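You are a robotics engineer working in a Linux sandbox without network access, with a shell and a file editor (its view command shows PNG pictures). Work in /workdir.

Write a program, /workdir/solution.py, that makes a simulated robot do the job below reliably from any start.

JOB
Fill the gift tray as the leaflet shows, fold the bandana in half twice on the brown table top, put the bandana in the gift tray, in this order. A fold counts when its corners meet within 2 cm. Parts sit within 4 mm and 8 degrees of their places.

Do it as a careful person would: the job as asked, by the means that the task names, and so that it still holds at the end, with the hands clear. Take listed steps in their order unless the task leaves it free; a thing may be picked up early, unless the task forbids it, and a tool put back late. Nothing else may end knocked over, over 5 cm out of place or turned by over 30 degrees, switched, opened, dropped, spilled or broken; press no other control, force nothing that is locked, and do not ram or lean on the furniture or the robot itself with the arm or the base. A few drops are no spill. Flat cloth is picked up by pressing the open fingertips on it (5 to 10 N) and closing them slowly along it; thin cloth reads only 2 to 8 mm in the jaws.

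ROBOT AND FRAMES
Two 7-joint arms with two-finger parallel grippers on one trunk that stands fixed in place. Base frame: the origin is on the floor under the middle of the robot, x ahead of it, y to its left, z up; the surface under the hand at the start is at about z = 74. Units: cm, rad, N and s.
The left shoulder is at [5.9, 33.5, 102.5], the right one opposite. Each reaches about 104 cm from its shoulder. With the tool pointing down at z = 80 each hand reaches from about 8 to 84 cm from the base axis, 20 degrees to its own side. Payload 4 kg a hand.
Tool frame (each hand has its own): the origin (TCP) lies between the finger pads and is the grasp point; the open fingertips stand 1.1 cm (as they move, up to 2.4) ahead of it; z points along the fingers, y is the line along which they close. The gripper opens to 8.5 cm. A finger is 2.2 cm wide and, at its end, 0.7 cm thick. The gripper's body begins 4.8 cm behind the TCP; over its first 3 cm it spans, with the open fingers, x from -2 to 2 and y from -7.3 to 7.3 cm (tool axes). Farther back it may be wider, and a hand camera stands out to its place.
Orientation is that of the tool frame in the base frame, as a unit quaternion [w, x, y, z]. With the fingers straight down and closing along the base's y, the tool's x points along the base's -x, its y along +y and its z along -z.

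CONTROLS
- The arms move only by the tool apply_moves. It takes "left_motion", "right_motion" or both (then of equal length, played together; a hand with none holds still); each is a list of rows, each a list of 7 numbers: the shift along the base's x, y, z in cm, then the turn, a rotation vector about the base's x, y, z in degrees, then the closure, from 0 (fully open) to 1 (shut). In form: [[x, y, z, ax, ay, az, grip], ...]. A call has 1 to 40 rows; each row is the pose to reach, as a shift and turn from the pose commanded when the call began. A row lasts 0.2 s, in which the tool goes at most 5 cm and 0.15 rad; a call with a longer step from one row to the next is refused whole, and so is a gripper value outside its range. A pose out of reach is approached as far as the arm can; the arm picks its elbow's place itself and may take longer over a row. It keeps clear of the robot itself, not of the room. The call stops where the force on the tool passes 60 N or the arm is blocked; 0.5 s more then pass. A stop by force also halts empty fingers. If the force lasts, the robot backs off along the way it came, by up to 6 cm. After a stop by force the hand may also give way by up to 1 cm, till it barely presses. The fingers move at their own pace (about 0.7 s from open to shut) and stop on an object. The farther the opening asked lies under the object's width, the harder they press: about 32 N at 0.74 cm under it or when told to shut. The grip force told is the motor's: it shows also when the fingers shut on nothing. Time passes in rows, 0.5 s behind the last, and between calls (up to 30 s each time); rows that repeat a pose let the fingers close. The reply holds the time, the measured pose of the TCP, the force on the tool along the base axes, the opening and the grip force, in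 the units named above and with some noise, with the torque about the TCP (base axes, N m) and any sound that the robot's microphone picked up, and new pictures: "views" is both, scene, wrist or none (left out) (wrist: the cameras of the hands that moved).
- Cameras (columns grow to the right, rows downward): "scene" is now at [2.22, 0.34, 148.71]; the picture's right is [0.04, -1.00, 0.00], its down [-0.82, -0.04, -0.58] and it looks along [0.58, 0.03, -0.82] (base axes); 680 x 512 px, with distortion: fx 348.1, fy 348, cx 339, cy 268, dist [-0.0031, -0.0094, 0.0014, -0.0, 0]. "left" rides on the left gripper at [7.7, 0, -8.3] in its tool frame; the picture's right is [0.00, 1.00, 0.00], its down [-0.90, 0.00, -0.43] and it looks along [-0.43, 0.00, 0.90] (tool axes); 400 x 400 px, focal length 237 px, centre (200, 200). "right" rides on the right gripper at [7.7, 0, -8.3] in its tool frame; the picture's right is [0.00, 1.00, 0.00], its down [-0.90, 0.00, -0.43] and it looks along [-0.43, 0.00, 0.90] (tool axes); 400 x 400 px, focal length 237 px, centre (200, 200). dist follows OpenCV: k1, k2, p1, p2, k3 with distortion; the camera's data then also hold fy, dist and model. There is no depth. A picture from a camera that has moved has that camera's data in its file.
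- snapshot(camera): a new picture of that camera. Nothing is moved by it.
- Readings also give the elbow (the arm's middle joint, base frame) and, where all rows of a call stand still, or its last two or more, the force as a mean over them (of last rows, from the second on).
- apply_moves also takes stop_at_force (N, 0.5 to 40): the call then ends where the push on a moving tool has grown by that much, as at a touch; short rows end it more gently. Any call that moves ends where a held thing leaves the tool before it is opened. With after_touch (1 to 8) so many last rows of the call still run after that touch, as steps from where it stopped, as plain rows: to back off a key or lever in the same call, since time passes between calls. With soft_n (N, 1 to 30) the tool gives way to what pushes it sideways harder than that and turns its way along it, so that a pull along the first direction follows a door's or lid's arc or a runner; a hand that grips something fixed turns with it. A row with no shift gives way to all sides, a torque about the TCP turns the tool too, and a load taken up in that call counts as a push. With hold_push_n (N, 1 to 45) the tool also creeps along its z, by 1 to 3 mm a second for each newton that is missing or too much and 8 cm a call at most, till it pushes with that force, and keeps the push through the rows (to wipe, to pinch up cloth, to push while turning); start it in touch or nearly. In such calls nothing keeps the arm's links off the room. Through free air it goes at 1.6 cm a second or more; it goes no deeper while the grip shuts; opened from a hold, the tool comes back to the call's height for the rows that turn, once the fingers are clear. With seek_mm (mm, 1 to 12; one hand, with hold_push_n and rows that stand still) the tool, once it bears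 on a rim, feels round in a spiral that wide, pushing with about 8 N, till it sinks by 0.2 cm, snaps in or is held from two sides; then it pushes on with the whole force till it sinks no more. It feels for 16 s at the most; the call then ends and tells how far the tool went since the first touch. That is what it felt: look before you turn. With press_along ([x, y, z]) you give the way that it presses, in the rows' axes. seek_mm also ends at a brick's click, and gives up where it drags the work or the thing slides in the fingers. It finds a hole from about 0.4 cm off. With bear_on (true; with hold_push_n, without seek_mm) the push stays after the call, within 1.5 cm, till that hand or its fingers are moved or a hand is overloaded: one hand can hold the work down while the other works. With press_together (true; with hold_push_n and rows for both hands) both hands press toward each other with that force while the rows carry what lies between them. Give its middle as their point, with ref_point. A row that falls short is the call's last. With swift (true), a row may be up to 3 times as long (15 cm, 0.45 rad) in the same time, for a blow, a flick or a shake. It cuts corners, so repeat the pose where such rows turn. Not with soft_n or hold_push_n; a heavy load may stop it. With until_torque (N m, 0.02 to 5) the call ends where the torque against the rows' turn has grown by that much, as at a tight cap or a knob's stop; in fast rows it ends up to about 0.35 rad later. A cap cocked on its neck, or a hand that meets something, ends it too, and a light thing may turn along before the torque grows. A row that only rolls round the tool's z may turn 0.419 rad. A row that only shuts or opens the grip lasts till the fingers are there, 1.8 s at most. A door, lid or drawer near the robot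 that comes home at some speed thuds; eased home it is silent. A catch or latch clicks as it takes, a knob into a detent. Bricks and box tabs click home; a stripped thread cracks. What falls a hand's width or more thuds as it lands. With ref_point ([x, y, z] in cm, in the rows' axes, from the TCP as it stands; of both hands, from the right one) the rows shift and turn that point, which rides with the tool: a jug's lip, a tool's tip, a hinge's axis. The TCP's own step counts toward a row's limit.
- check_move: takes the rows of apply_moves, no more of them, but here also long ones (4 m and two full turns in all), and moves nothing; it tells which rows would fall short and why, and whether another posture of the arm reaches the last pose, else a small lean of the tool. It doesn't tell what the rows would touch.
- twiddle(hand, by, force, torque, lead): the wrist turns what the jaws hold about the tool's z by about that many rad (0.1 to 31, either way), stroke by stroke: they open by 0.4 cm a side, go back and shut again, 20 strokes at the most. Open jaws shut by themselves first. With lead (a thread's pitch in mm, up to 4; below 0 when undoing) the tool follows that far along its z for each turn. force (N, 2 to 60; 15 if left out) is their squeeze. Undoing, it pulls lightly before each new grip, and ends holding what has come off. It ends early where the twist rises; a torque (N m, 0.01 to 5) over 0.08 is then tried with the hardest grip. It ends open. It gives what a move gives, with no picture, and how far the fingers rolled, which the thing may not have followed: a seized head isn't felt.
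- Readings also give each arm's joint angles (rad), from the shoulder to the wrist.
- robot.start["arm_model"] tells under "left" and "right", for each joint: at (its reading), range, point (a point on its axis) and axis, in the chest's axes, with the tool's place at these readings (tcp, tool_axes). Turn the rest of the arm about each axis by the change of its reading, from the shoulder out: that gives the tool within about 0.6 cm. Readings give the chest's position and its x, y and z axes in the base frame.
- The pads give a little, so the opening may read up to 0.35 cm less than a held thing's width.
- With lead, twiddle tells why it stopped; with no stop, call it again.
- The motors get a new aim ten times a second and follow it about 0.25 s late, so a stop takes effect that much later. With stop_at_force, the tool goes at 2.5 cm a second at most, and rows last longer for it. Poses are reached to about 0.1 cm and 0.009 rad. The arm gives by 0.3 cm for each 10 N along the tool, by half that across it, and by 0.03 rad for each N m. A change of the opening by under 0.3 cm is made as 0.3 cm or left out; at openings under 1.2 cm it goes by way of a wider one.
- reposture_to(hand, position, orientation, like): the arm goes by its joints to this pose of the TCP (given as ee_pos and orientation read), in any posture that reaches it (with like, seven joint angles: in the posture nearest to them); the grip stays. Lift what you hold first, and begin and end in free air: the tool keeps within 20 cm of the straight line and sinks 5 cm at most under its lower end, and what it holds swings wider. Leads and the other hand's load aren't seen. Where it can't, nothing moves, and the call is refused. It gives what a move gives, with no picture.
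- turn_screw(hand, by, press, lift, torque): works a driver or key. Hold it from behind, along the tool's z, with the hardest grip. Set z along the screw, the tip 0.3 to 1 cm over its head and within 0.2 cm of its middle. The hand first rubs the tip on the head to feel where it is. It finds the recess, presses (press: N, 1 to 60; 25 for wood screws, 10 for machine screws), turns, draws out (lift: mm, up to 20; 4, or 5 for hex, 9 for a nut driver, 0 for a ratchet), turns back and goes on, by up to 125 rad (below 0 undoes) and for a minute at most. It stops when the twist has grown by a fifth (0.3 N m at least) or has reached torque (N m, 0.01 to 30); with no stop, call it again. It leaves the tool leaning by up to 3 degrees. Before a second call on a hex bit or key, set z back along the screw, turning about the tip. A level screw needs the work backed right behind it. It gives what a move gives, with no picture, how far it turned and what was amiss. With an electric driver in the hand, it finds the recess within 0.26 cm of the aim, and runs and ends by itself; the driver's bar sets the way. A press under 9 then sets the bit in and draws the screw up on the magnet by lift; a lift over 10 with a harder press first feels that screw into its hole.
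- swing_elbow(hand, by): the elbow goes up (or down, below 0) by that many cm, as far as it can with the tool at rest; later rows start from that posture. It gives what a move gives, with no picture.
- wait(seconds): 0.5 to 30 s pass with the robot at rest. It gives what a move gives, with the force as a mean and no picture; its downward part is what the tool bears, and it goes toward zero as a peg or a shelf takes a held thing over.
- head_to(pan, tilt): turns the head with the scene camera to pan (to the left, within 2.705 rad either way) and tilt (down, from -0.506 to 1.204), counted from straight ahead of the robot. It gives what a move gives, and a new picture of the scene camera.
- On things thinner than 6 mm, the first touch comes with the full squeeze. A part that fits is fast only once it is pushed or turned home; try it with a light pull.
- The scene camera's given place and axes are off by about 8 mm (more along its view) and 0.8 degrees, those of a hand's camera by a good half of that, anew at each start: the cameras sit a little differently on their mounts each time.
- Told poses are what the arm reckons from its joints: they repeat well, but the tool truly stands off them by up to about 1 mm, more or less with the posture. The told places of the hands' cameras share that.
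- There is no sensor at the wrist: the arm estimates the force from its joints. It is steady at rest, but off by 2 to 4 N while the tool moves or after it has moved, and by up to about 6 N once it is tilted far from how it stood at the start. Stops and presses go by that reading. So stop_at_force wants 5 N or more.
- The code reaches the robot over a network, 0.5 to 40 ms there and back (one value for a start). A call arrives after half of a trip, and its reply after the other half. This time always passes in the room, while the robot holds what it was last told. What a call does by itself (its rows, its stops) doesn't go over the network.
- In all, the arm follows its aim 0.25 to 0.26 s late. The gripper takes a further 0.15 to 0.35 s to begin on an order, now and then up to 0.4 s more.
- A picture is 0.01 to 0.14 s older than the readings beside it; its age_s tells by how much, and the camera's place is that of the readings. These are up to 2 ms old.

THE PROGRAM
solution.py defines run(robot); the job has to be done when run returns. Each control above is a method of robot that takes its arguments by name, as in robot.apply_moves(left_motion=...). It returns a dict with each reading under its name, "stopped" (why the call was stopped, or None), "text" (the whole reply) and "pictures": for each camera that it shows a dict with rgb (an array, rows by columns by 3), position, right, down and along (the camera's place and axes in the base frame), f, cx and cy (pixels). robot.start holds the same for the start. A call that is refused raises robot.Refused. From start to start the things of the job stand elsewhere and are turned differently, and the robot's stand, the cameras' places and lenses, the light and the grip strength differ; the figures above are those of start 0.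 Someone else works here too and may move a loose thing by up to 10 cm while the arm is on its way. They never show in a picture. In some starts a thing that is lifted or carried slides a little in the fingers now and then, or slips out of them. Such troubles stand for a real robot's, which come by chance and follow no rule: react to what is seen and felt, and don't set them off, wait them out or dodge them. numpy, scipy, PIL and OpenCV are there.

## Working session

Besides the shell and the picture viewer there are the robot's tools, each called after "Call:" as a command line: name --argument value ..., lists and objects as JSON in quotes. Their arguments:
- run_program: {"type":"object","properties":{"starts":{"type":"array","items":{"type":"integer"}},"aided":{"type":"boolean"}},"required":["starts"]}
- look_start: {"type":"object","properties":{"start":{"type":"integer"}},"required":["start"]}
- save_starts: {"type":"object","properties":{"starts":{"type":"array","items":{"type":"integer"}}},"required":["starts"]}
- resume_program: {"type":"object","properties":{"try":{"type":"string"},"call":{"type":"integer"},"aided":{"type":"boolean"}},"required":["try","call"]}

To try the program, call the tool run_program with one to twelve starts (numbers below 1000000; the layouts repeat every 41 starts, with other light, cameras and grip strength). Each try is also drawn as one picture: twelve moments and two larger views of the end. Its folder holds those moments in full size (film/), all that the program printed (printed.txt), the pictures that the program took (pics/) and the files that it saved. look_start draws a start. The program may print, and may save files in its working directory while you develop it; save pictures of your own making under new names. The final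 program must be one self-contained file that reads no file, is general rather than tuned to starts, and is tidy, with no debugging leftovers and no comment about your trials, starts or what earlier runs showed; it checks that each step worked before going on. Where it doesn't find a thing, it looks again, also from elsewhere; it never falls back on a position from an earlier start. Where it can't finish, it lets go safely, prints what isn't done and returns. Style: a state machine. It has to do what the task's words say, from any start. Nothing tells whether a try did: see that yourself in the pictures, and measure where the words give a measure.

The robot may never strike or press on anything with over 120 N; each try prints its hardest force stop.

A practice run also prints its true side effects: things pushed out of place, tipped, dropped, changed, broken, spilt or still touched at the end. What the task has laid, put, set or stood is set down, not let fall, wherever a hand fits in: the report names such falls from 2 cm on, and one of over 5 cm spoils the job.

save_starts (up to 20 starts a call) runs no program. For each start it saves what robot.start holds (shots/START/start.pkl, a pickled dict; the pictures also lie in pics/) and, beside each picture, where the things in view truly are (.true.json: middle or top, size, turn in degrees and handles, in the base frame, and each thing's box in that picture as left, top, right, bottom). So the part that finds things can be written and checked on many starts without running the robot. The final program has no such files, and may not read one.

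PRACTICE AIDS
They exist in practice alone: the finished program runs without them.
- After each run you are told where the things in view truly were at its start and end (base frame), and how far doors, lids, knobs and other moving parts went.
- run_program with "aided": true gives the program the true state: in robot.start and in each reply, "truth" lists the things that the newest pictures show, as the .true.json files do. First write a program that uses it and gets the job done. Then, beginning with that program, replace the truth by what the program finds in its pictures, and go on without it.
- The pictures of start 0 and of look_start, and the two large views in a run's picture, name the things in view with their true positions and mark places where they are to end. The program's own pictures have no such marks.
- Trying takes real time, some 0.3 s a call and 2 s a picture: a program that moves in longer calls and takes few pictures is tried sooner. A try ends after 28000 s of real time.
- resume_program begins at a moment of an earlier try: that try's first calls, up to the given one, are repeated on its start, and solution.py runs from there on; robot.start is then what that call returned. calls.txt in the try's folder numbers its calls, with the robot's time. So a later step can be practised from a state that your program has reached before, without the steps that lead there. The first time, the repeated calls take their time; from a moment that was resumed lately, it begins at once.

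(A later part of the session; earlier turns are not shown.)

View /workdir/tmp/m.png

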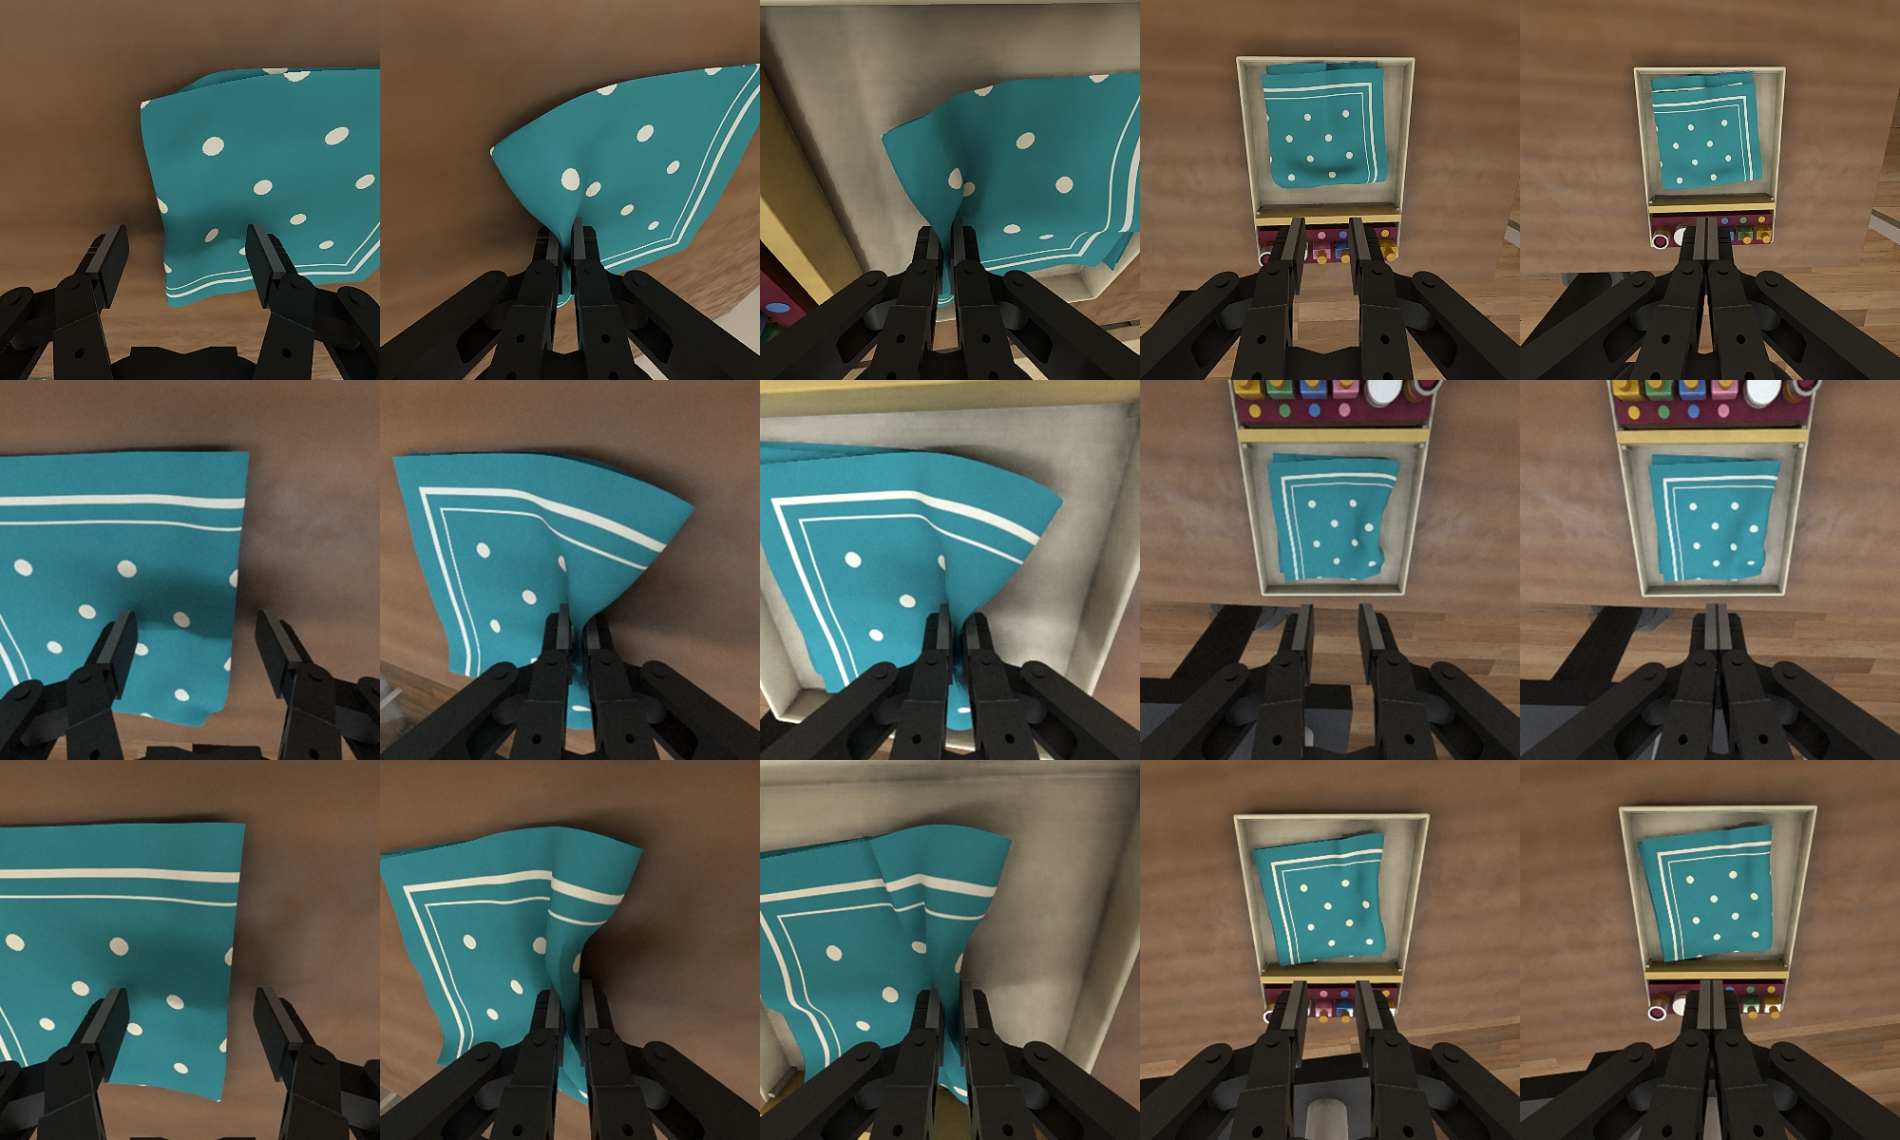

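```bash
cd /workdir; wc -l src/* dev/wrap.py; cat src/a_geom.py src/b_things.py
```

```text
   166 src/a_geom.py
    62 src/b_things.py
   314 src/c_vision.py
   195 src/d_motion.py
   277 src/e_scene.py
   435 src/f_parts.py
   421 src/g_cloth.py
   189 src/h_job.py
    80 dev/wrap.py
  2139 total
import collections
import functools
import heapq
import itertools

import cv2
import numpy as np
from scipy import ndimage
from scipy.spatial.transform import Rotation

# ---------------------------------------------------------------- geometry

UP = np.array([0., 0., 1.])
norm = np.linalg.norm


def vec(*values):
    return np.array(values, float)


def unit(v):
    return np.asarray(v, float) / max(norm(v), 1e-9)


def at_height(p, z):
    return vec(p[0], p[1], z)


def at_level(points, z):
    return np.c_[points[:, :2], np.full(len(points), z)]


def level(v):
    return unit(at_height(v, 0))


def heading(v):
    return np.degrees(np.arctan2(v[1], v[0]))


def towards(degrees):
    return vec(np.cos(np.radians(degrees)), np.sin(np.radians(degrees)), 0)


def turn(rotation_vector):
    """The rotation matrix of a rotation vector in degrees."""
    return cv2.Rodrigues(np.radians(np.asarray(rotation_vector, float)))[0]


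def turn_of(matrix):
    return Rotation.from_matrix(matrix).as_rotvec(degrees=True)


def angle_between(a, b):
    return np.degrees(np.arccos(np.clip(unit(a) @ unit(b), -1, 1)))


def nearest_turn(angle, reference, period=360):
    return angle + period * round((reference - angle) / period)


class Frame:
    """A rigid placement: frame(points) maps points out of it, a @ b chains two."""

    def __init__(self, p=(0, 0, 0), R=np.eye(3)):
        self.p, self.R = np.array(p, float), np.array(R, float)

    def __call__(self, points):
        return np.asarray(points, float) @ self.R.T + self.p

    def __matmul__(self, other):
        return Frame(self(other.p), self.R @ other.R)

    @property
    def inv(self):
        return Frame(-self.R.T @ self.p, self.R.T)

    def shifted(self, by):
        return Frame(self.p + by, self.R)

    def turned(self, rotation_vector):
        """Turned about its own origin, by a vector in the outer axes."""
        return Frame(self.p, turn(rotation_vector) @ self.R)


def frame(x=0., y=0., z=0., yaw=0.):
    return Frame((x, y, z), turn((0, 0, yaw)))


class Solid:
    """An upright box or cylinder in the frame of the thing that it belongs to."""

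    def __init__(self, x, y, size, z0, z1, colour=None, bore=0.):
        self.round, self.bore = np.isscalar(size), bore
        sx, sy = (size, size) if self.round else size
        self.mid, self.half = vec(x, y, (z0 + z1) / 2), vec(sx, sy, z1 - z0) / 2
        self.colour = colour

    def distance(self, points):
        """How far the points lie outside; below zero inside."""
        q = np.abs(points - self.mid)
        if self.round:
            q = np.stack([np.hypot(q[..., 0], q[..., 1]), q[..., 2]], -1) - self.half[1:]
        else:
            q = q - self.half
        return norm(np.maximum(q, 0), axis=-1) + np.minimum(q.max(-1), 0)

    def hides(self, points, eye, grow=0.):
        """Whether the solid lies between each point and the eye."""
        o, d, half = points - self.mid, eye - points, self.half + grow
        d = np.where(np.abs(d) < 1e-9, 1e-9, d)
        a, b = (-half - o) / d, (half - o) / d
        enter, leave = np.minimum(a, b).max(1), np.maximum(a, b).min(1)
        if self.round:
            dd, od = (d[:, :2] ** 2).sum(1), (o * d)[:, :2].sum(1)
            root = np.sqrt(np.maximum(od ** 2 - dd * ((o[:, :2] ** 2).sum(1) - half[0] ** 2), 0))
            enter, leave = np.maximum(enter, (-od - root) / dd), np.minimum(leave, (root - od) / dd)
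        return np.minimum(leave, 1) > np.maximum(enter, 0)

    def grown(self, by):
        size = 2 * (self.half[0] if self.round else self.half[:2]) + 2 * by
        return Solid(*self.mid[:2], size, self.mid[2] - 1.1 * self.half[2], self.mid[2] + 1.1 * self.half[2], self.colour, self.bore - 2 * by)

    def skin(self, step):
        """Points on the surface, and the outward area vector that each stands for."""
        def spread(half):
            n = max(2, int(round(2 * half / step)))
            return ((np.arange(n) + .5) / n * 2 - 1) * half, 2 * half / n
        rows = []
        for axis in [2] if self.round else range(3):
            i, j = (axis + 1) % 3, (axis + 2) % 3
            (us, du), (vs, dv) = spread(self.half[i]), spread(self.half[j])
            for u, v, side in itertools.product(us, vs, (-1, 1)):
                if not self.round or self.bore / 2 <= np.hypot(u, v) < self.half[0]:
                    rows.append(np.r_[np.roll([side * self.half[axis], u, v], axis), np.roll([side * du * dv, 0, 0], axis)])
        if self.round:
            (arcs, du), (zs, dv) = spread(np.pi * self.half[0]), spread(self.half[2])
            for arc, z in itertools.product(arcs, zs):
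                out = towards(np.degrees(arc / self.half[0]))
                rows.append(np.r_[out * self.half[0] + z * UP, out * du * dv])
        return np.array(rows)[:, :3] + self.mid, np.array(rows)[:, 3:]


def line(a, b, step=.3):
    """An edge as rows of point and direction."""
    a, b = vec(*a), vec(*b)
    n = int(np.clip(norm(b - a) / step, 2, 24))
    margin = min(.25 / norm(b - a), .3)
    return np.c_[a + np.linspace(margin, 1 - margin, n)[:, None] * (b - a), np.tile(unit(b - a), (n, 1))]


def circle(x, y, z, diameter):
    a = np.linspace(0, 2 * np.pi, int(8 + 8 * diameter), endpoint=False)
    c, s = np.cos(a), np.sin(a)
    return np.c_[x + c * diameter / 2, y + s * diameter / 2, 0 * a + z, -s, c, 0 * a]


def rectangle(x, y, z, size):
    corners = [(x + i * size[0] / 2, y + j * size[1] / 2, z) for i, j in ((-1, -1), (1, -1), (1, 1), (-1, 1))]
    return np.vstack([line(corners[k - 1], corners[k]) for k in range(4)])


def box_edges(size, z0, z1):
    posts = [line((i * size[0] / 2, j * size[1] / 2, z0), (i * size[0] / 2, j * size[1] / 2, z1))
             for i in (-1, 1) for j in (-1, 1)]
    return np.vstack([rectangle(0, 0, z0, size), rectangle(0, 0, z1, size)] + posts)


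# ---------------------------------------------------------------- the things (cm)

TABLE = 74.
TRAY_SIZE, TRAY_HEIGHT, TRAY_WALL = (21.8, 28.4), 3., .4
SLOT_Y, INSERT_Y, BED_Y = 6.93, 10.86, -3.9       # the divider, the insert and the bandana in the tray
INSERT_TOP, POCKET_DEPTH, WELL_DEPTH = 3.8, 1.6, 1.6
POCKET_X = {'yellow': -8.2, 'green': -5.1, 'blue': -2., 'pink': 1.1}
WELL_X, PEG_X, PEG_TOP, RING_HEIGHT = 4.75, 8.39, 6.6, 1.5
CLOTH_SIDE, DOT_PITCH = 33., 2.82


class Thing:
    """A rigid thing: its shape and its looks.

    solids are its body, looks the coloured shapes by which it is found, edges the lines by which it is
    measured, spins the turns about its upright axis that leave it as it was, and rests the ways it may lie
    other than upright."""

    def __init__(self, name, solids, edges, spins=(0,), looks=None, grain=.45, rests=()):
        self.name, self.solids, self.edges, self.spins = name, solids, np.vstack(edges), spins
        self.looks, self.grain, self.rests = looks or solids, grain, [Frame(), *rests]
        self.radius = norm(solids[0].mid[:2]) + norm(solids[0].half[:2])
        self.points = np.vstack([solid.skin(.7)[0] for solid in solids] + [self.edges[::2, :3]])

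    def distance(self, points, pose):
        local = pose.inv(points)
        return np.min([solid.distance(local) for solid in self.solids], 0)


def lying(rotation_vector, height):
    return Frame(height * UP, turn(rotation_vector))


def make_things():
    """Each thing stands on the origin of its own frame."""
    (width, length), any_spin = TRAY_SIZE, range(0, 360, 15)
    walls = [Solid(side * (width - TRAY_WALL) / 2, 0, (TRAY_WALL, length), 0, TRAY_HEIGHT) for side in (-1, 1)]
    walls += [Solid(0, side * (length - TRAY_WALL) / 2, (width, TRAY_WALL), 0, TRAY_HEIGHT) for side in (-1, 1)]
    ribs = [(i * 10.25, SLOT_Y + j * .85) for i in (-1, 1) for j in (-1, 1)]
    things = [
        Thing('tray', walls + [Solid(0, 0, TRAY_SIZE, 0, TRAY_WALL)] + [Solid(x, y, (.5, .4), 0, TRAY_HEIGHT) for x, y in ribs],
              [box_edges((21.86, 28.4), 0, TRAY_HEIGHT)],
              looks=[Solid(0, 0, TRAY_SIZE, 0, TRAY_HEIGHT, 'pale')], grain=2.),
        Thing('divider', [Solid(0, 0, (20.9, 1.2), 0, 3.6, 'gold')], [box_edges((20.9, 1.22), 0, 3.56)], (0, 180), grain=.8,
              rests=[lying((90, 0, 0), .6), lying((0, 7.2, 0), 1.3), lying((0, 0, 0), TRAY_HEIGHT - TRAY_WALL)]),
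        Thing('insert', [Solid(0, 0, (20, 5.6), 0, INSERT_TOP, 'red'), Solid(PEG_X, 0, 1.5, INSERT_TOP, PEG_TOP, 'red')],
              [box_edges((20, 5.56), 0, INSERT_TOP), circle(WELL_X, 0, INSERT_TOP, 3.3), circle(PEG_X, 0, PEG_TOP, 1.5)]
              + [rectangle(x, 0, INSERT_TOP, (2.48, 1.67)) for x in POCKET_X.values()]
              + [circle(x, -1.85, INSERT_TOP, 1.2) for x in POCKET_X.values()], grain=1.),
        Thing('pot', [Solid(0, 0, 3.2, 0, 3.3)], [circle(0, 0, 0, 3.15), circle(0, 0, 3.2, 3.22)], any_spin,
              looks=[Solid(0, 0, 3.2, 2.2, 3.2, 'pale')], rests=[lying((90, 0, 0), 1.6)]),
        Thing('leaflet', [Solid(0, 0, (42, .4), 0, 29.7)], [line((-21, 0, 0), (21, 0, 0))])]
    for colour in POCKET_X:
        body, cap = Solid(0, 0, (2.4, 1.6), 0, 3.5, {'yellow': 'gold', 'pink': 'red'}.get(colour, colour)), Solid(0, 0, 1.3, 3.5, 5, 'gold')
        things.append(Thing(colour, [body, cap], [box_edges((2.37, 1.53), 0, 3.43), circle(0, 0, 4.93, 1.3)], (0, 180),
                            rests=[lying((90, 0, 0), .8), lying((0, 90, 0), 1.2)]))
    for name, looks in (('gold ring', Solid(0, 0, 2.6, .4, RING_HEIGHT, 'gold', 1.5)), ('silver ring', Solid(0, 0, 2.7, 1.4, 1.45, 'pale', 1.8))):
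        things.append(Thing(name, [Solid(0, 0, 2.6, 0, RING_HEIGHT)], [circle(0, 0, 1.46, 2.61), circle(0, 0, 1.46, 1.93)],
                            any_spin, looks=[looks], grain=.3, rests=[lying((90, 0, 0), 1.3)]))
    return {thing.name: thing for thing in things}
```

```bash
cd /workdir; cat src/c_vision.py
```

```text
# ---------------------------------------------------------------- seeing

def tip_reach(opening):
    """How far the fingertips stand ahead of the TCP."""
    return np.sqrt(32.66 - (opening / 2 - .55) ** 2) - 3.255


def finger_shades(opening):
    """Boxes in the tool frame that cover all that the palm and the fingers hide from the hand's camera."""
    tip, palm = tip_reach(opening), Solid(0, 0, (3.6, 7), -8, -4.9)
    return [palm] + [Solid(0, side * (opening / 2 + middle), size, tip - far, tip - near) for side in (-1, 1)
                     for middle, size, far, near in ((.6, (2.6, 1.6), 2, -.2), (1., (2.8, 2.4), 4, 1.2), (1.9, (3.6, 4.2), 7.5, 3))]


class Camera:
    """What is learnt about one camera: the error of its mount (cm, degrees), and how it shows the table's brown."""

    def __init__(self):
        self.mount, self.calibrated, self.brown = np.zeros(6), False, None


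class View:
    """One picture, with the camera that took it, its hand's tool at that moment, and points along the arms in view."""

    def __init__(self, picture, camera, tool=None, opening=0., limbs=()):
        axes = np.array([picture['right'], picture['down'], picture['along']]).T
        self.told = Frame(picture['position'], Rotation.from_matrix(axes).as_matrix())
        self.camera, self.tool, self.limbs = camera, tool, limbs
        self.shades = finger_shades(opening) if tool else []
        self.f, self.centre = vec(picture['f'], picture.get('fy', picture['f'])), vec(picture['cx'], picture['cy']) - .5
        rgb = np.asarray(picture['rgb'], np.float32)
        if picture.get('dist') is not None:
            lens = np.array([[self.f[0], 0, self.centre[0]], [0, self.f[1], self.centre[1]], [0, 0, 1]])
            rgb = cv2.undistort(rgb, lens, vec(*picture['dist']))
        self.rgb, self.size = cv2.GaussianBlur(rgb, (0, 0), .7), vec(*rgb.shape[1::-1])
        if camera.brown is None:
            camera.brown = self.table_colour()

    def colour(self):
        """A mask for each colour, told by red and blue against green and by brightness, all against the table's."""
        logs = np.log(self.rgb + 4) - self.camera.brown
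        red, blue, light = logs[..., 0] - logs[..., 1], logs[..., 2] - logs[..., 1], logs.mean(2)
        brown = (np.abs(red) < .12) & (np.abs(blue + 1.7 * red) < .15)
        return {
            'brown': brown,
            'gold': (blue + 2 * red < -.21) & (blue < -.04) & (red > -.2) & (red < .3),
            'green': (red < -.2) & (blue < np.minimum(-.25 - red, .15)),
            'teal': (red < -.62) & (blue > .22) & (blue < .52),
            'blue': (red < -.1) & (blue > .2 + .7 * np.minimum(-red, .3) + .25 * np.maximum(-.45 - red, 0)),
            'red': (red > .05) & (blue > .08) & (blue + red > .28),
            'pale': (red > -.45) & (red < -.13) & (blue > .02) & (blue < .43) & (light > -.1),
            'black': (light < -.6) & (red < -.1) & (blue > .05) & (blue < .4)}

    @property
    def eye(self):
        return self.told @ Frame(self.camera.mount[:3], turn(self.camera.mount[3:]))

    def logs_at(self, points):
        pixels = self.project(points)
        return np.log(self.sample(pixels[None, self.inside(pixels)])[0] + 4)

    def table_colour(self):
        """The commonest brown in the direction of the table top."""
        found = self.logs_at(np.array(list(itertools.product(range(35, 90), range(-65, 45), [TABLE])), float))
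        tint, middle = found[:, [0, 2]] - found[:, [1]], vec(.33, -.38)
        for width in (.18, .13, .1, .1):
            chosen = norm(tint - middle, axis=1) < width
            middle = np.median(tint[chosen], 0)
        return np.median(found[chosen], 0)

    def take_colours_from(self, tray_pose):
        """The table's sheen shifts its colour in close views; the tray's matt floor is the steadier standard."""
        floor = np.array(list(itertools.product(range(-6, 7), range(-8, 9), [TRAY_WALL])), float)
        self.camera.brown = np.median(self.logs_at(tray_pose(floor)), 0) - (.58, .815, 1.)

    def project(self, points):
        q = self.eye.inv(points)
        return q[..., :2] / np.maximum(q[..., 2:], .5) * self.f + self.centre

    def inside(self, pixels, margin=1):
        return ((pixels >= margin) & (pixels <= self.size - 1 - margin)).all(-1)

    def ground(self, pixels, z):
        """Where the rays of these pixels meet the level z."""
        eye = self.eye
        rays = np.c_[(pixels - self.centre) / self.f, np.ones(len(pixels))] @ eye.R.T
        return eye.p + rays * ((z - eye.p[2]) / np.minimum(rays[:, 2], -.05))[:, None]

    def sample(self, pixels, image=None):
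        pixels = pixels.astype(np.float32)
        return cv2.remap(self.rgb if image is None else image, pixels[..., 0], pixels[..., 1], cv2.INTER_CUBIC,
                         borderMode=cv2.BORDER_REPLICATE)

    def sees(self, points, placed, own=None):
        """Which points are in the picture and hidden neither by the fingers nor by the placed things."""
        eye, seen = self.eye.p, self.inside(self.project(points), 4)
        for thing, pose in placed.items():
            local, origin = pose.inv(points), pose.inv(eye)
            for solid in thing.solids:
                seen &= ~solid.hides(local, origin, -.09 if thing is own else .1)
        for solid in self.shades:
            seen &= ~solid.hides(self.tool.inv(points), self.tool.inv(eye))
        return seen

    def cover(self, placed):
        """A mask of the pixels that the arms, the fingers and the placed things take up."""
        mask = np.zeros(self.rgb.shape[:2], np.uint8)
        corners = np.array(list(itertools.product((-1, 1), repeat=3)))
        shapes = [(pose, solid, 3 if thing.name == 'leaflet' else .3) for thing, pose in placed.items() for solid in thing.solids]
        for pose, solid, margin in shapes + [(self.tool, solid, 0) for solid in self.shades]:
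            points = pose(solid.mid + corners * (solid.half + margin))
            if self.eye.inv(points)[:, 2].max() > 1:
                cv2.fillConvexPoly(mask, cv2.convexHull(np.round(self.project(points)).astype(np.int32)), 1)
        for point in self.limbs:
            depth = self.eye.inv(point)[2]
            if depth > 12:
                cv2.circle(mask, np.round(self.project(point)).astype(int).tolist(), int(8 * self.f[0] / depth), 1, -1)
        return mask > 0

    def cloth(self):
        """A mask of the bandana with its white pattern."""
        teal = cv2.morphologyEx(self.colour['teal'].astype(np.uint8), cv2.MORPH_OPEN, np.ones((2, 2), np.uint8))
        near = cv2.morphologyEx(teal, cv2.MORPH_CLOSE, np.ones((15, 15), np.uint8))
        return ndimage.binary_fill_holes(near)


class Finder:
    """Finds a thing by colour: a pose is good where its shape covers its colours and just outside they end."""

    def __init__(self, thing, views, others):
        self.thing, self.views, self.maps = thing, views, []
        colours = [solid.colour for solid in thing.looks]
        for view in views:
            unknown = view.cover(others) | view.colour['black'] | view.cloth()
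            against = np.where(view.colour['brown'], -1, -.3)
            self.maps.append(np.array([np.pad(np.where(view.colour[c], 1, against) * ~unknown, 1) for c in colours]))
        self.skins = [self.skin(0), self.skin(.7 * thing.grain)]

    def skin(self, grow):
        skins = [solid.grown(grow).skin(self.thing.grain) for solid in self.thing.looks]
        parts = [(points, areas, np.full(len(points), index)) for index, (points, areas) in enumerate(skins)]
        points, areas, colour = (np.concatenate(column) for column in zip(*parts))
        scatter = np.random.default_rng(0).uniform(-.4, .4, points.shape) * self.thing.grain
        return points + np.cross(scatter, areas / norm(areas, axis=1, keepdims=True)), areas, colour

    def rate(self, R, p):
        """For each pose its score, and the share of its visible area that shows its colours."""
        sums = np.zeros((2, 3, len(p)))
        for view, evidence in zip(self.views, self.maps):
            eye = view.eye
            spin, shift = (eye.R.T @ R).astype(np.float32), eye.inv(p).astype(np.float32)
            for k, (points, areas, colour) in enumerate(self.skins):
                q = spin @ points.T.astype(np.float32) + shift[:, :, None]
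                depth = np.maximum(q[:, 2], 2)
                area = np.maximum(-((spin @ areas.T.astype(np.float32)) * q).sum(1), 0) / depth ** 3 * view.f[0] ** 2
                u, v = (np.clip(q[:, i] / depth * view.f[i] + view.centre[i] + 1.5, 0, view.size[i] + 1).astype(int) for i in (0, 1))
                found = evidence[colour, v, u]
                sums[k] += (area * found).sum(1), (area * (found > 0)).sum(1), (area * (found != 0)).sum(1)
        (score, coloured, seen), (_, coloured_wide, seen_wide) = sums
        spill = np.clip((coloured_wide - coloured) / np.maximum(seen_wide - seen, .15 * seen + 1), 0, 1)
        return score + .3 * coloured - 1.2 * spill * coloured, coloured / (seen + 10)

    def spots(self, z, rng):
        """Places at the level z within the blobs of the thing's colour; those in a blob of about its size count most."""
        spots, chances = [], []
        for view, evidence in zip(self.views, self.maps):
            _, labels, blobs, centres = cv2.connectedComponentsWithStats((evidence[0, 1:-1, 1:-1] > 0).astype(np.uint8))
            v, u = np.nonzero(labels)
            inward = rng.uniform(size=(len(u), 1)) ** .3
            spots.append(view.ground(np.c_[u, v] * (1 - inward) + centres[labels[v, u]] * inward, z))
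            area = blobs[labels[v, u], cv2.CC_STAT_AREA] * (norm(spots[-1] - view.eye.p, axis=1) / view.f[0]) ** 2
            ratio = area / (4 * self.thing.looks[0].half[0] * self.thing.looks[0].half[1])
            chances.append(np.minimum(3 * ratio, 1) / np.maximum(ratio / 3, 1) ** 2)
        return np.vstack(spots), np.concatenate(chances)

    def search(self, allowed, floor=lambda spots: TABLE, rests=None, rng=np.random.default_rng(0)):
        """The best pose whose place passes the test allowed, with its score and share; None if nothing shows."""
        best = None
        for rest in rests or self.thing.rests[:1]:
            middle = rest(self.thing.looks[0].mid)
            spots, chances = self.spots(TABLE + middle[2], rng)
            chances = chances * allowed(spots)
            if not chances.any():
                continue
            count = int(np.clip(np.count_nonzero(chances), 400, 2500))
            tries = np.c_[spots[rng.choice(len(spots), count, p=chances / chances.sum()), :2], rng.uniform(0, 360, count)]
            tries[:, :2] -= (Rotation.from_euler('z', tries[:, 2:], degrees=True).apply(middle))[:, :2]
            for spread in (2., 1.4, 1., .7, .5, .3, .2, .12, .07):
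                R = Rotation.from_euler('z', tries[:, 2:], degrees=True).as_matrix()
                p = np.c_[tries[:, :2], np.zeros(len(tries)) + floor(tries[:, :2])] + R @ rest.p
                score, share = self.rate(R @ rest.R, p)
                order = np.argsort(-np.where(allowed(p), score, -np.inf))[:int(4 + 25 * spread)]
                top = (score[order[0]], share[order[0]], Frame(p[order[0]], R[order[0]] @ rest.R))
                scatter = spread * self.thing.grain * vec(1, 1, 50 / self.thing.radius)
                tries = np.vstack([tries[order], np.repeat(tries[order], 8, 0) + rng.normal(size=(8 * len(order), 3)) * scatter])
            if best is None or top[0] > best[0]:
                best = top
        return best


class Match:
    """The edges of a picture that lie nearest to the visible edges of a thing, within about sigma pixels."""

    def __init__(self, view, thing, placed, sigma):
        self.view, self.thing, pose = view, thing, placed[thing]
        edges = thing.edges[view.sees(pose(thing.edges[:, :3]), placed, thing)]
        self.points, self.count, self.agreeing = edges[:, :3], len(edges), 0
        if not len(edges):
            return
        pixels = view.project(pose(self.points))
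        along = view.project(pose(self.points + .05 * edges[:, 3:])) - pixels
        self.normals = along[:, ::-1] * (1, -1) / np.maximum(norm(along, axis=1, keepdims=True), 1e-9)
        steps = np.arange(-3 * sigma - 1, 3 * sigma + 1.01, .5)
        profile = view.sample(pixels[:, None] + self.normals[:, None] * steps[:, None])
        slope, steps = norm(profile[:, 2:] - profile[:, :-2], axis=2), steps[1:-1]
        peak = np.pad((slope[:, 1:-1] >= slope[:, 2:]) & (slope[:, 1:-1] >= slope[:, :-2]), ((0, 0), (1, 1)))
        k = np.clip((peak * np.minimum(slope, 30) * np.exp(-.5 * (steps / sigma) ** 2)).argmax(1), 1, len(steps) - 2)
        rows = np.arange(len(k))
        before, top, after = slope[rows, k - 1], slope[rows, k], slope[rows, k + 1]
        offset = steps[k] + .25 * (before - after) / np.minimum(before - 2 * top + after, -1e-6) * peak[rows, k]
        self.pixels = pixels + self.normals * offset[:, None]
        self.weights = np.clip((top - 3) / 12, 0, 1) * peak[rows, k]
        self.agreeing = int(((self.weights > .2) & (np.abs(offset) < 1.3)).sum())

    def linear(self, pose):
        """The misses in pixels, and how they change with the thing's pose and with the camera's mount."""
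        eye, points = self.view.eye, pose(self.points)
        q = eye.inv(points)
        across = self.normals * self.view.f / q[:, 2:]
        a = np.c_[across, -(across * q[:, :2]).sum(1) / q[:, 2]]
        world = a @ eye.R.T
        miss = ((self.view.project(points) - self.pixels) * self.normals).sum(1)
        return miss, np.c_[world, np.radians(np.cross(points - pose.p, world))], -np.c_[a, np.radians(np.cross(q, a))]


def freedom(shifts, turns, axes=np.eye(3)):
    """How far a pose may be off along and about the given axes (cm, degrees), as the weights of a prior."""
    return np.kron(np.eye(2), axes) @ np.diag(1 / np.r_[shifts, turns] ** 2) @ np.kron(np.eye(2), axes.T)


ON_THE_TABLE = freedom((3, 3, .02), (.02, .02, 30))


def solve(matches, placed, priors, sigma, camera=None):
    """Moves the things in priors (thing: expected pose and freedom), and the camera's mount, onto the matches."""
    slot = {thing: np.arange(6) + 6 * k + 6 for k, thing in enumerate(priors)}
    for _ in range(3):
        H, g = np.zeros((6 + 6 * len(slot),) * 2), np.zeros(6 + 6 * len(slot))
        H[:6, :6] = np.eye(6) * (3 if camera else 1e12)
        g[:6] = 3 * camera.mount if camera else 0
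        for thing, (expected, weight) in priors.items():
            H[np.ix_(slot[thing], slot[thing])] = weight
            g[slot[thing]] = weight @ np.r_[placed[thing].p - expected.p, turn_of(placed[thing].R @ expected.R.T)]
        for match in matches:
            if match.count:
                miss, by_pose, by_mount = match.linear(placed[match.thing])
                J, index = np.c_[by_mount, by_pose], np.r_[:6, slot[match.thing]]
                weight = match.weights / (1 + (miss / (.6 * sigma)) ** 2) ** 2
                H[np.ix_(index, index)] += J.T @ (weight[:, None] * J)
                g[index] += J.T @ (weight * miss)
        step = -np.linalg.solve(H, g)
        for thing, index in slot.items():
            placed[thing] = placed[thing].shifted(step[index[:3]]).turned(step[index[3:]])
        if camera:
            camera.mount = camera.mount + step[:6]


def fit(views, placed, priors, camera=None, sigmas=(4, 3, 2, 1.4, 1)):
    """Fits the things in priors to the pictures' edges. Tells for each how many edge points agree, and their share."""
    for sigma in sigmas:
        matches = [Match(view, thing, placed, sigma) for view in views for thing in priors]
        solve(matches, placed, priors, sigma, camera)
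    result = {}
    for thing in priors:
        agreeing, count = np.sum([(m.agreeing, m.count) for m in matches if m.thing is thing], 0)
        result[thing] = agreeing, agreeing / max(count, 1)
    return result


def find_leaflet(view, others):
    """The leaflet's pose by its foot: a pale line as long as itself, with bare table before it and beside it."""
    x, y = np.meshgrid(np.arange(30, 130, .5), np.arange(-100, 60, .5), indexing='ij')
    pixels, known = view.project(np.stack([x, y, 0 * x + TABLE], -1)), ~view.cover(others) & ~view.cloth()
    contrast = view.sample(pixels, (known * (view.colour['pale'] * 1. - view.colour['brown'])).astype(np.float32)) * view.inside(pixels)
    offsets, best = np.stack(np.meshgrid(*[np.arange(-30, 30.1, .5)] * 2, 0, indexing='ij'), -1)[:, :, 0], (.55, None)
    for yaw in range(-130, -49, 2):
        along, behind, _ = np.moveaxis(frame(yaw=yaw).inv(offsets), -1, 0)
        face, front = (np.abs(along) < 20.5) & (behind > 0) & (behind < 1.5), (np.abs(along) < 21) & (behind < 0) & (behind > -1.5)
        beside = (np.abs(along) > 22) & (np.abs(along) < 27) & (behind > 0) & (behind < 1.5)
        score = cv2.filter2D(contrast, -1, .4 * face / face.sum() - .3 * front / front.sum() - .3 * beside / beside.sum())
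        k = np.unravel_index(score.argmax(), score.shape)
        if score[k] > best[0]:
            best = score[k], frame(x[k], y[k], TABLE, yaw) @ Frame(R=turn((-27, 0, 0)))
    print('  leaflet', best[0], best[1] and (best[1].p, heading(best[1].R[:, 0])))  #D
    return best[1]


def rib_signs(views, placed, tray):
    """How much more the tray's walls show ribs where its pose expects them than at the other end."""
    signs = []
    for end in (1, -1):
        total = 1e-6
        for view, side in itertools.product(views, (-1, 1)):
            grid = np.stack(np.meshgrid(side * np.linspace(10.1, 10.4, 4), end * (SLOT_Y + np.arange(-2, 2.01, .1)), (2.4, 2.95),
                                        indexing='ij'), -1)
            points = placed[tray](grid.transpose(0, 2, 1, 3).reshape(8, -1, 3))
            if view.sees(points[-1], {t: pose for t, pose in placed.items() if t is not tray}).all():
                light = np.log(view.sample(view.project(points)).mean(2) + 4).reshape(4, 2, -1).mean(0)
                total += np.abs(light - ndimage.gaussian_filter1d(light, 6, mode='nearest'))[:, 6:-6].mean()
        signs.append(total)
    return signs[0] / signs[1]
```

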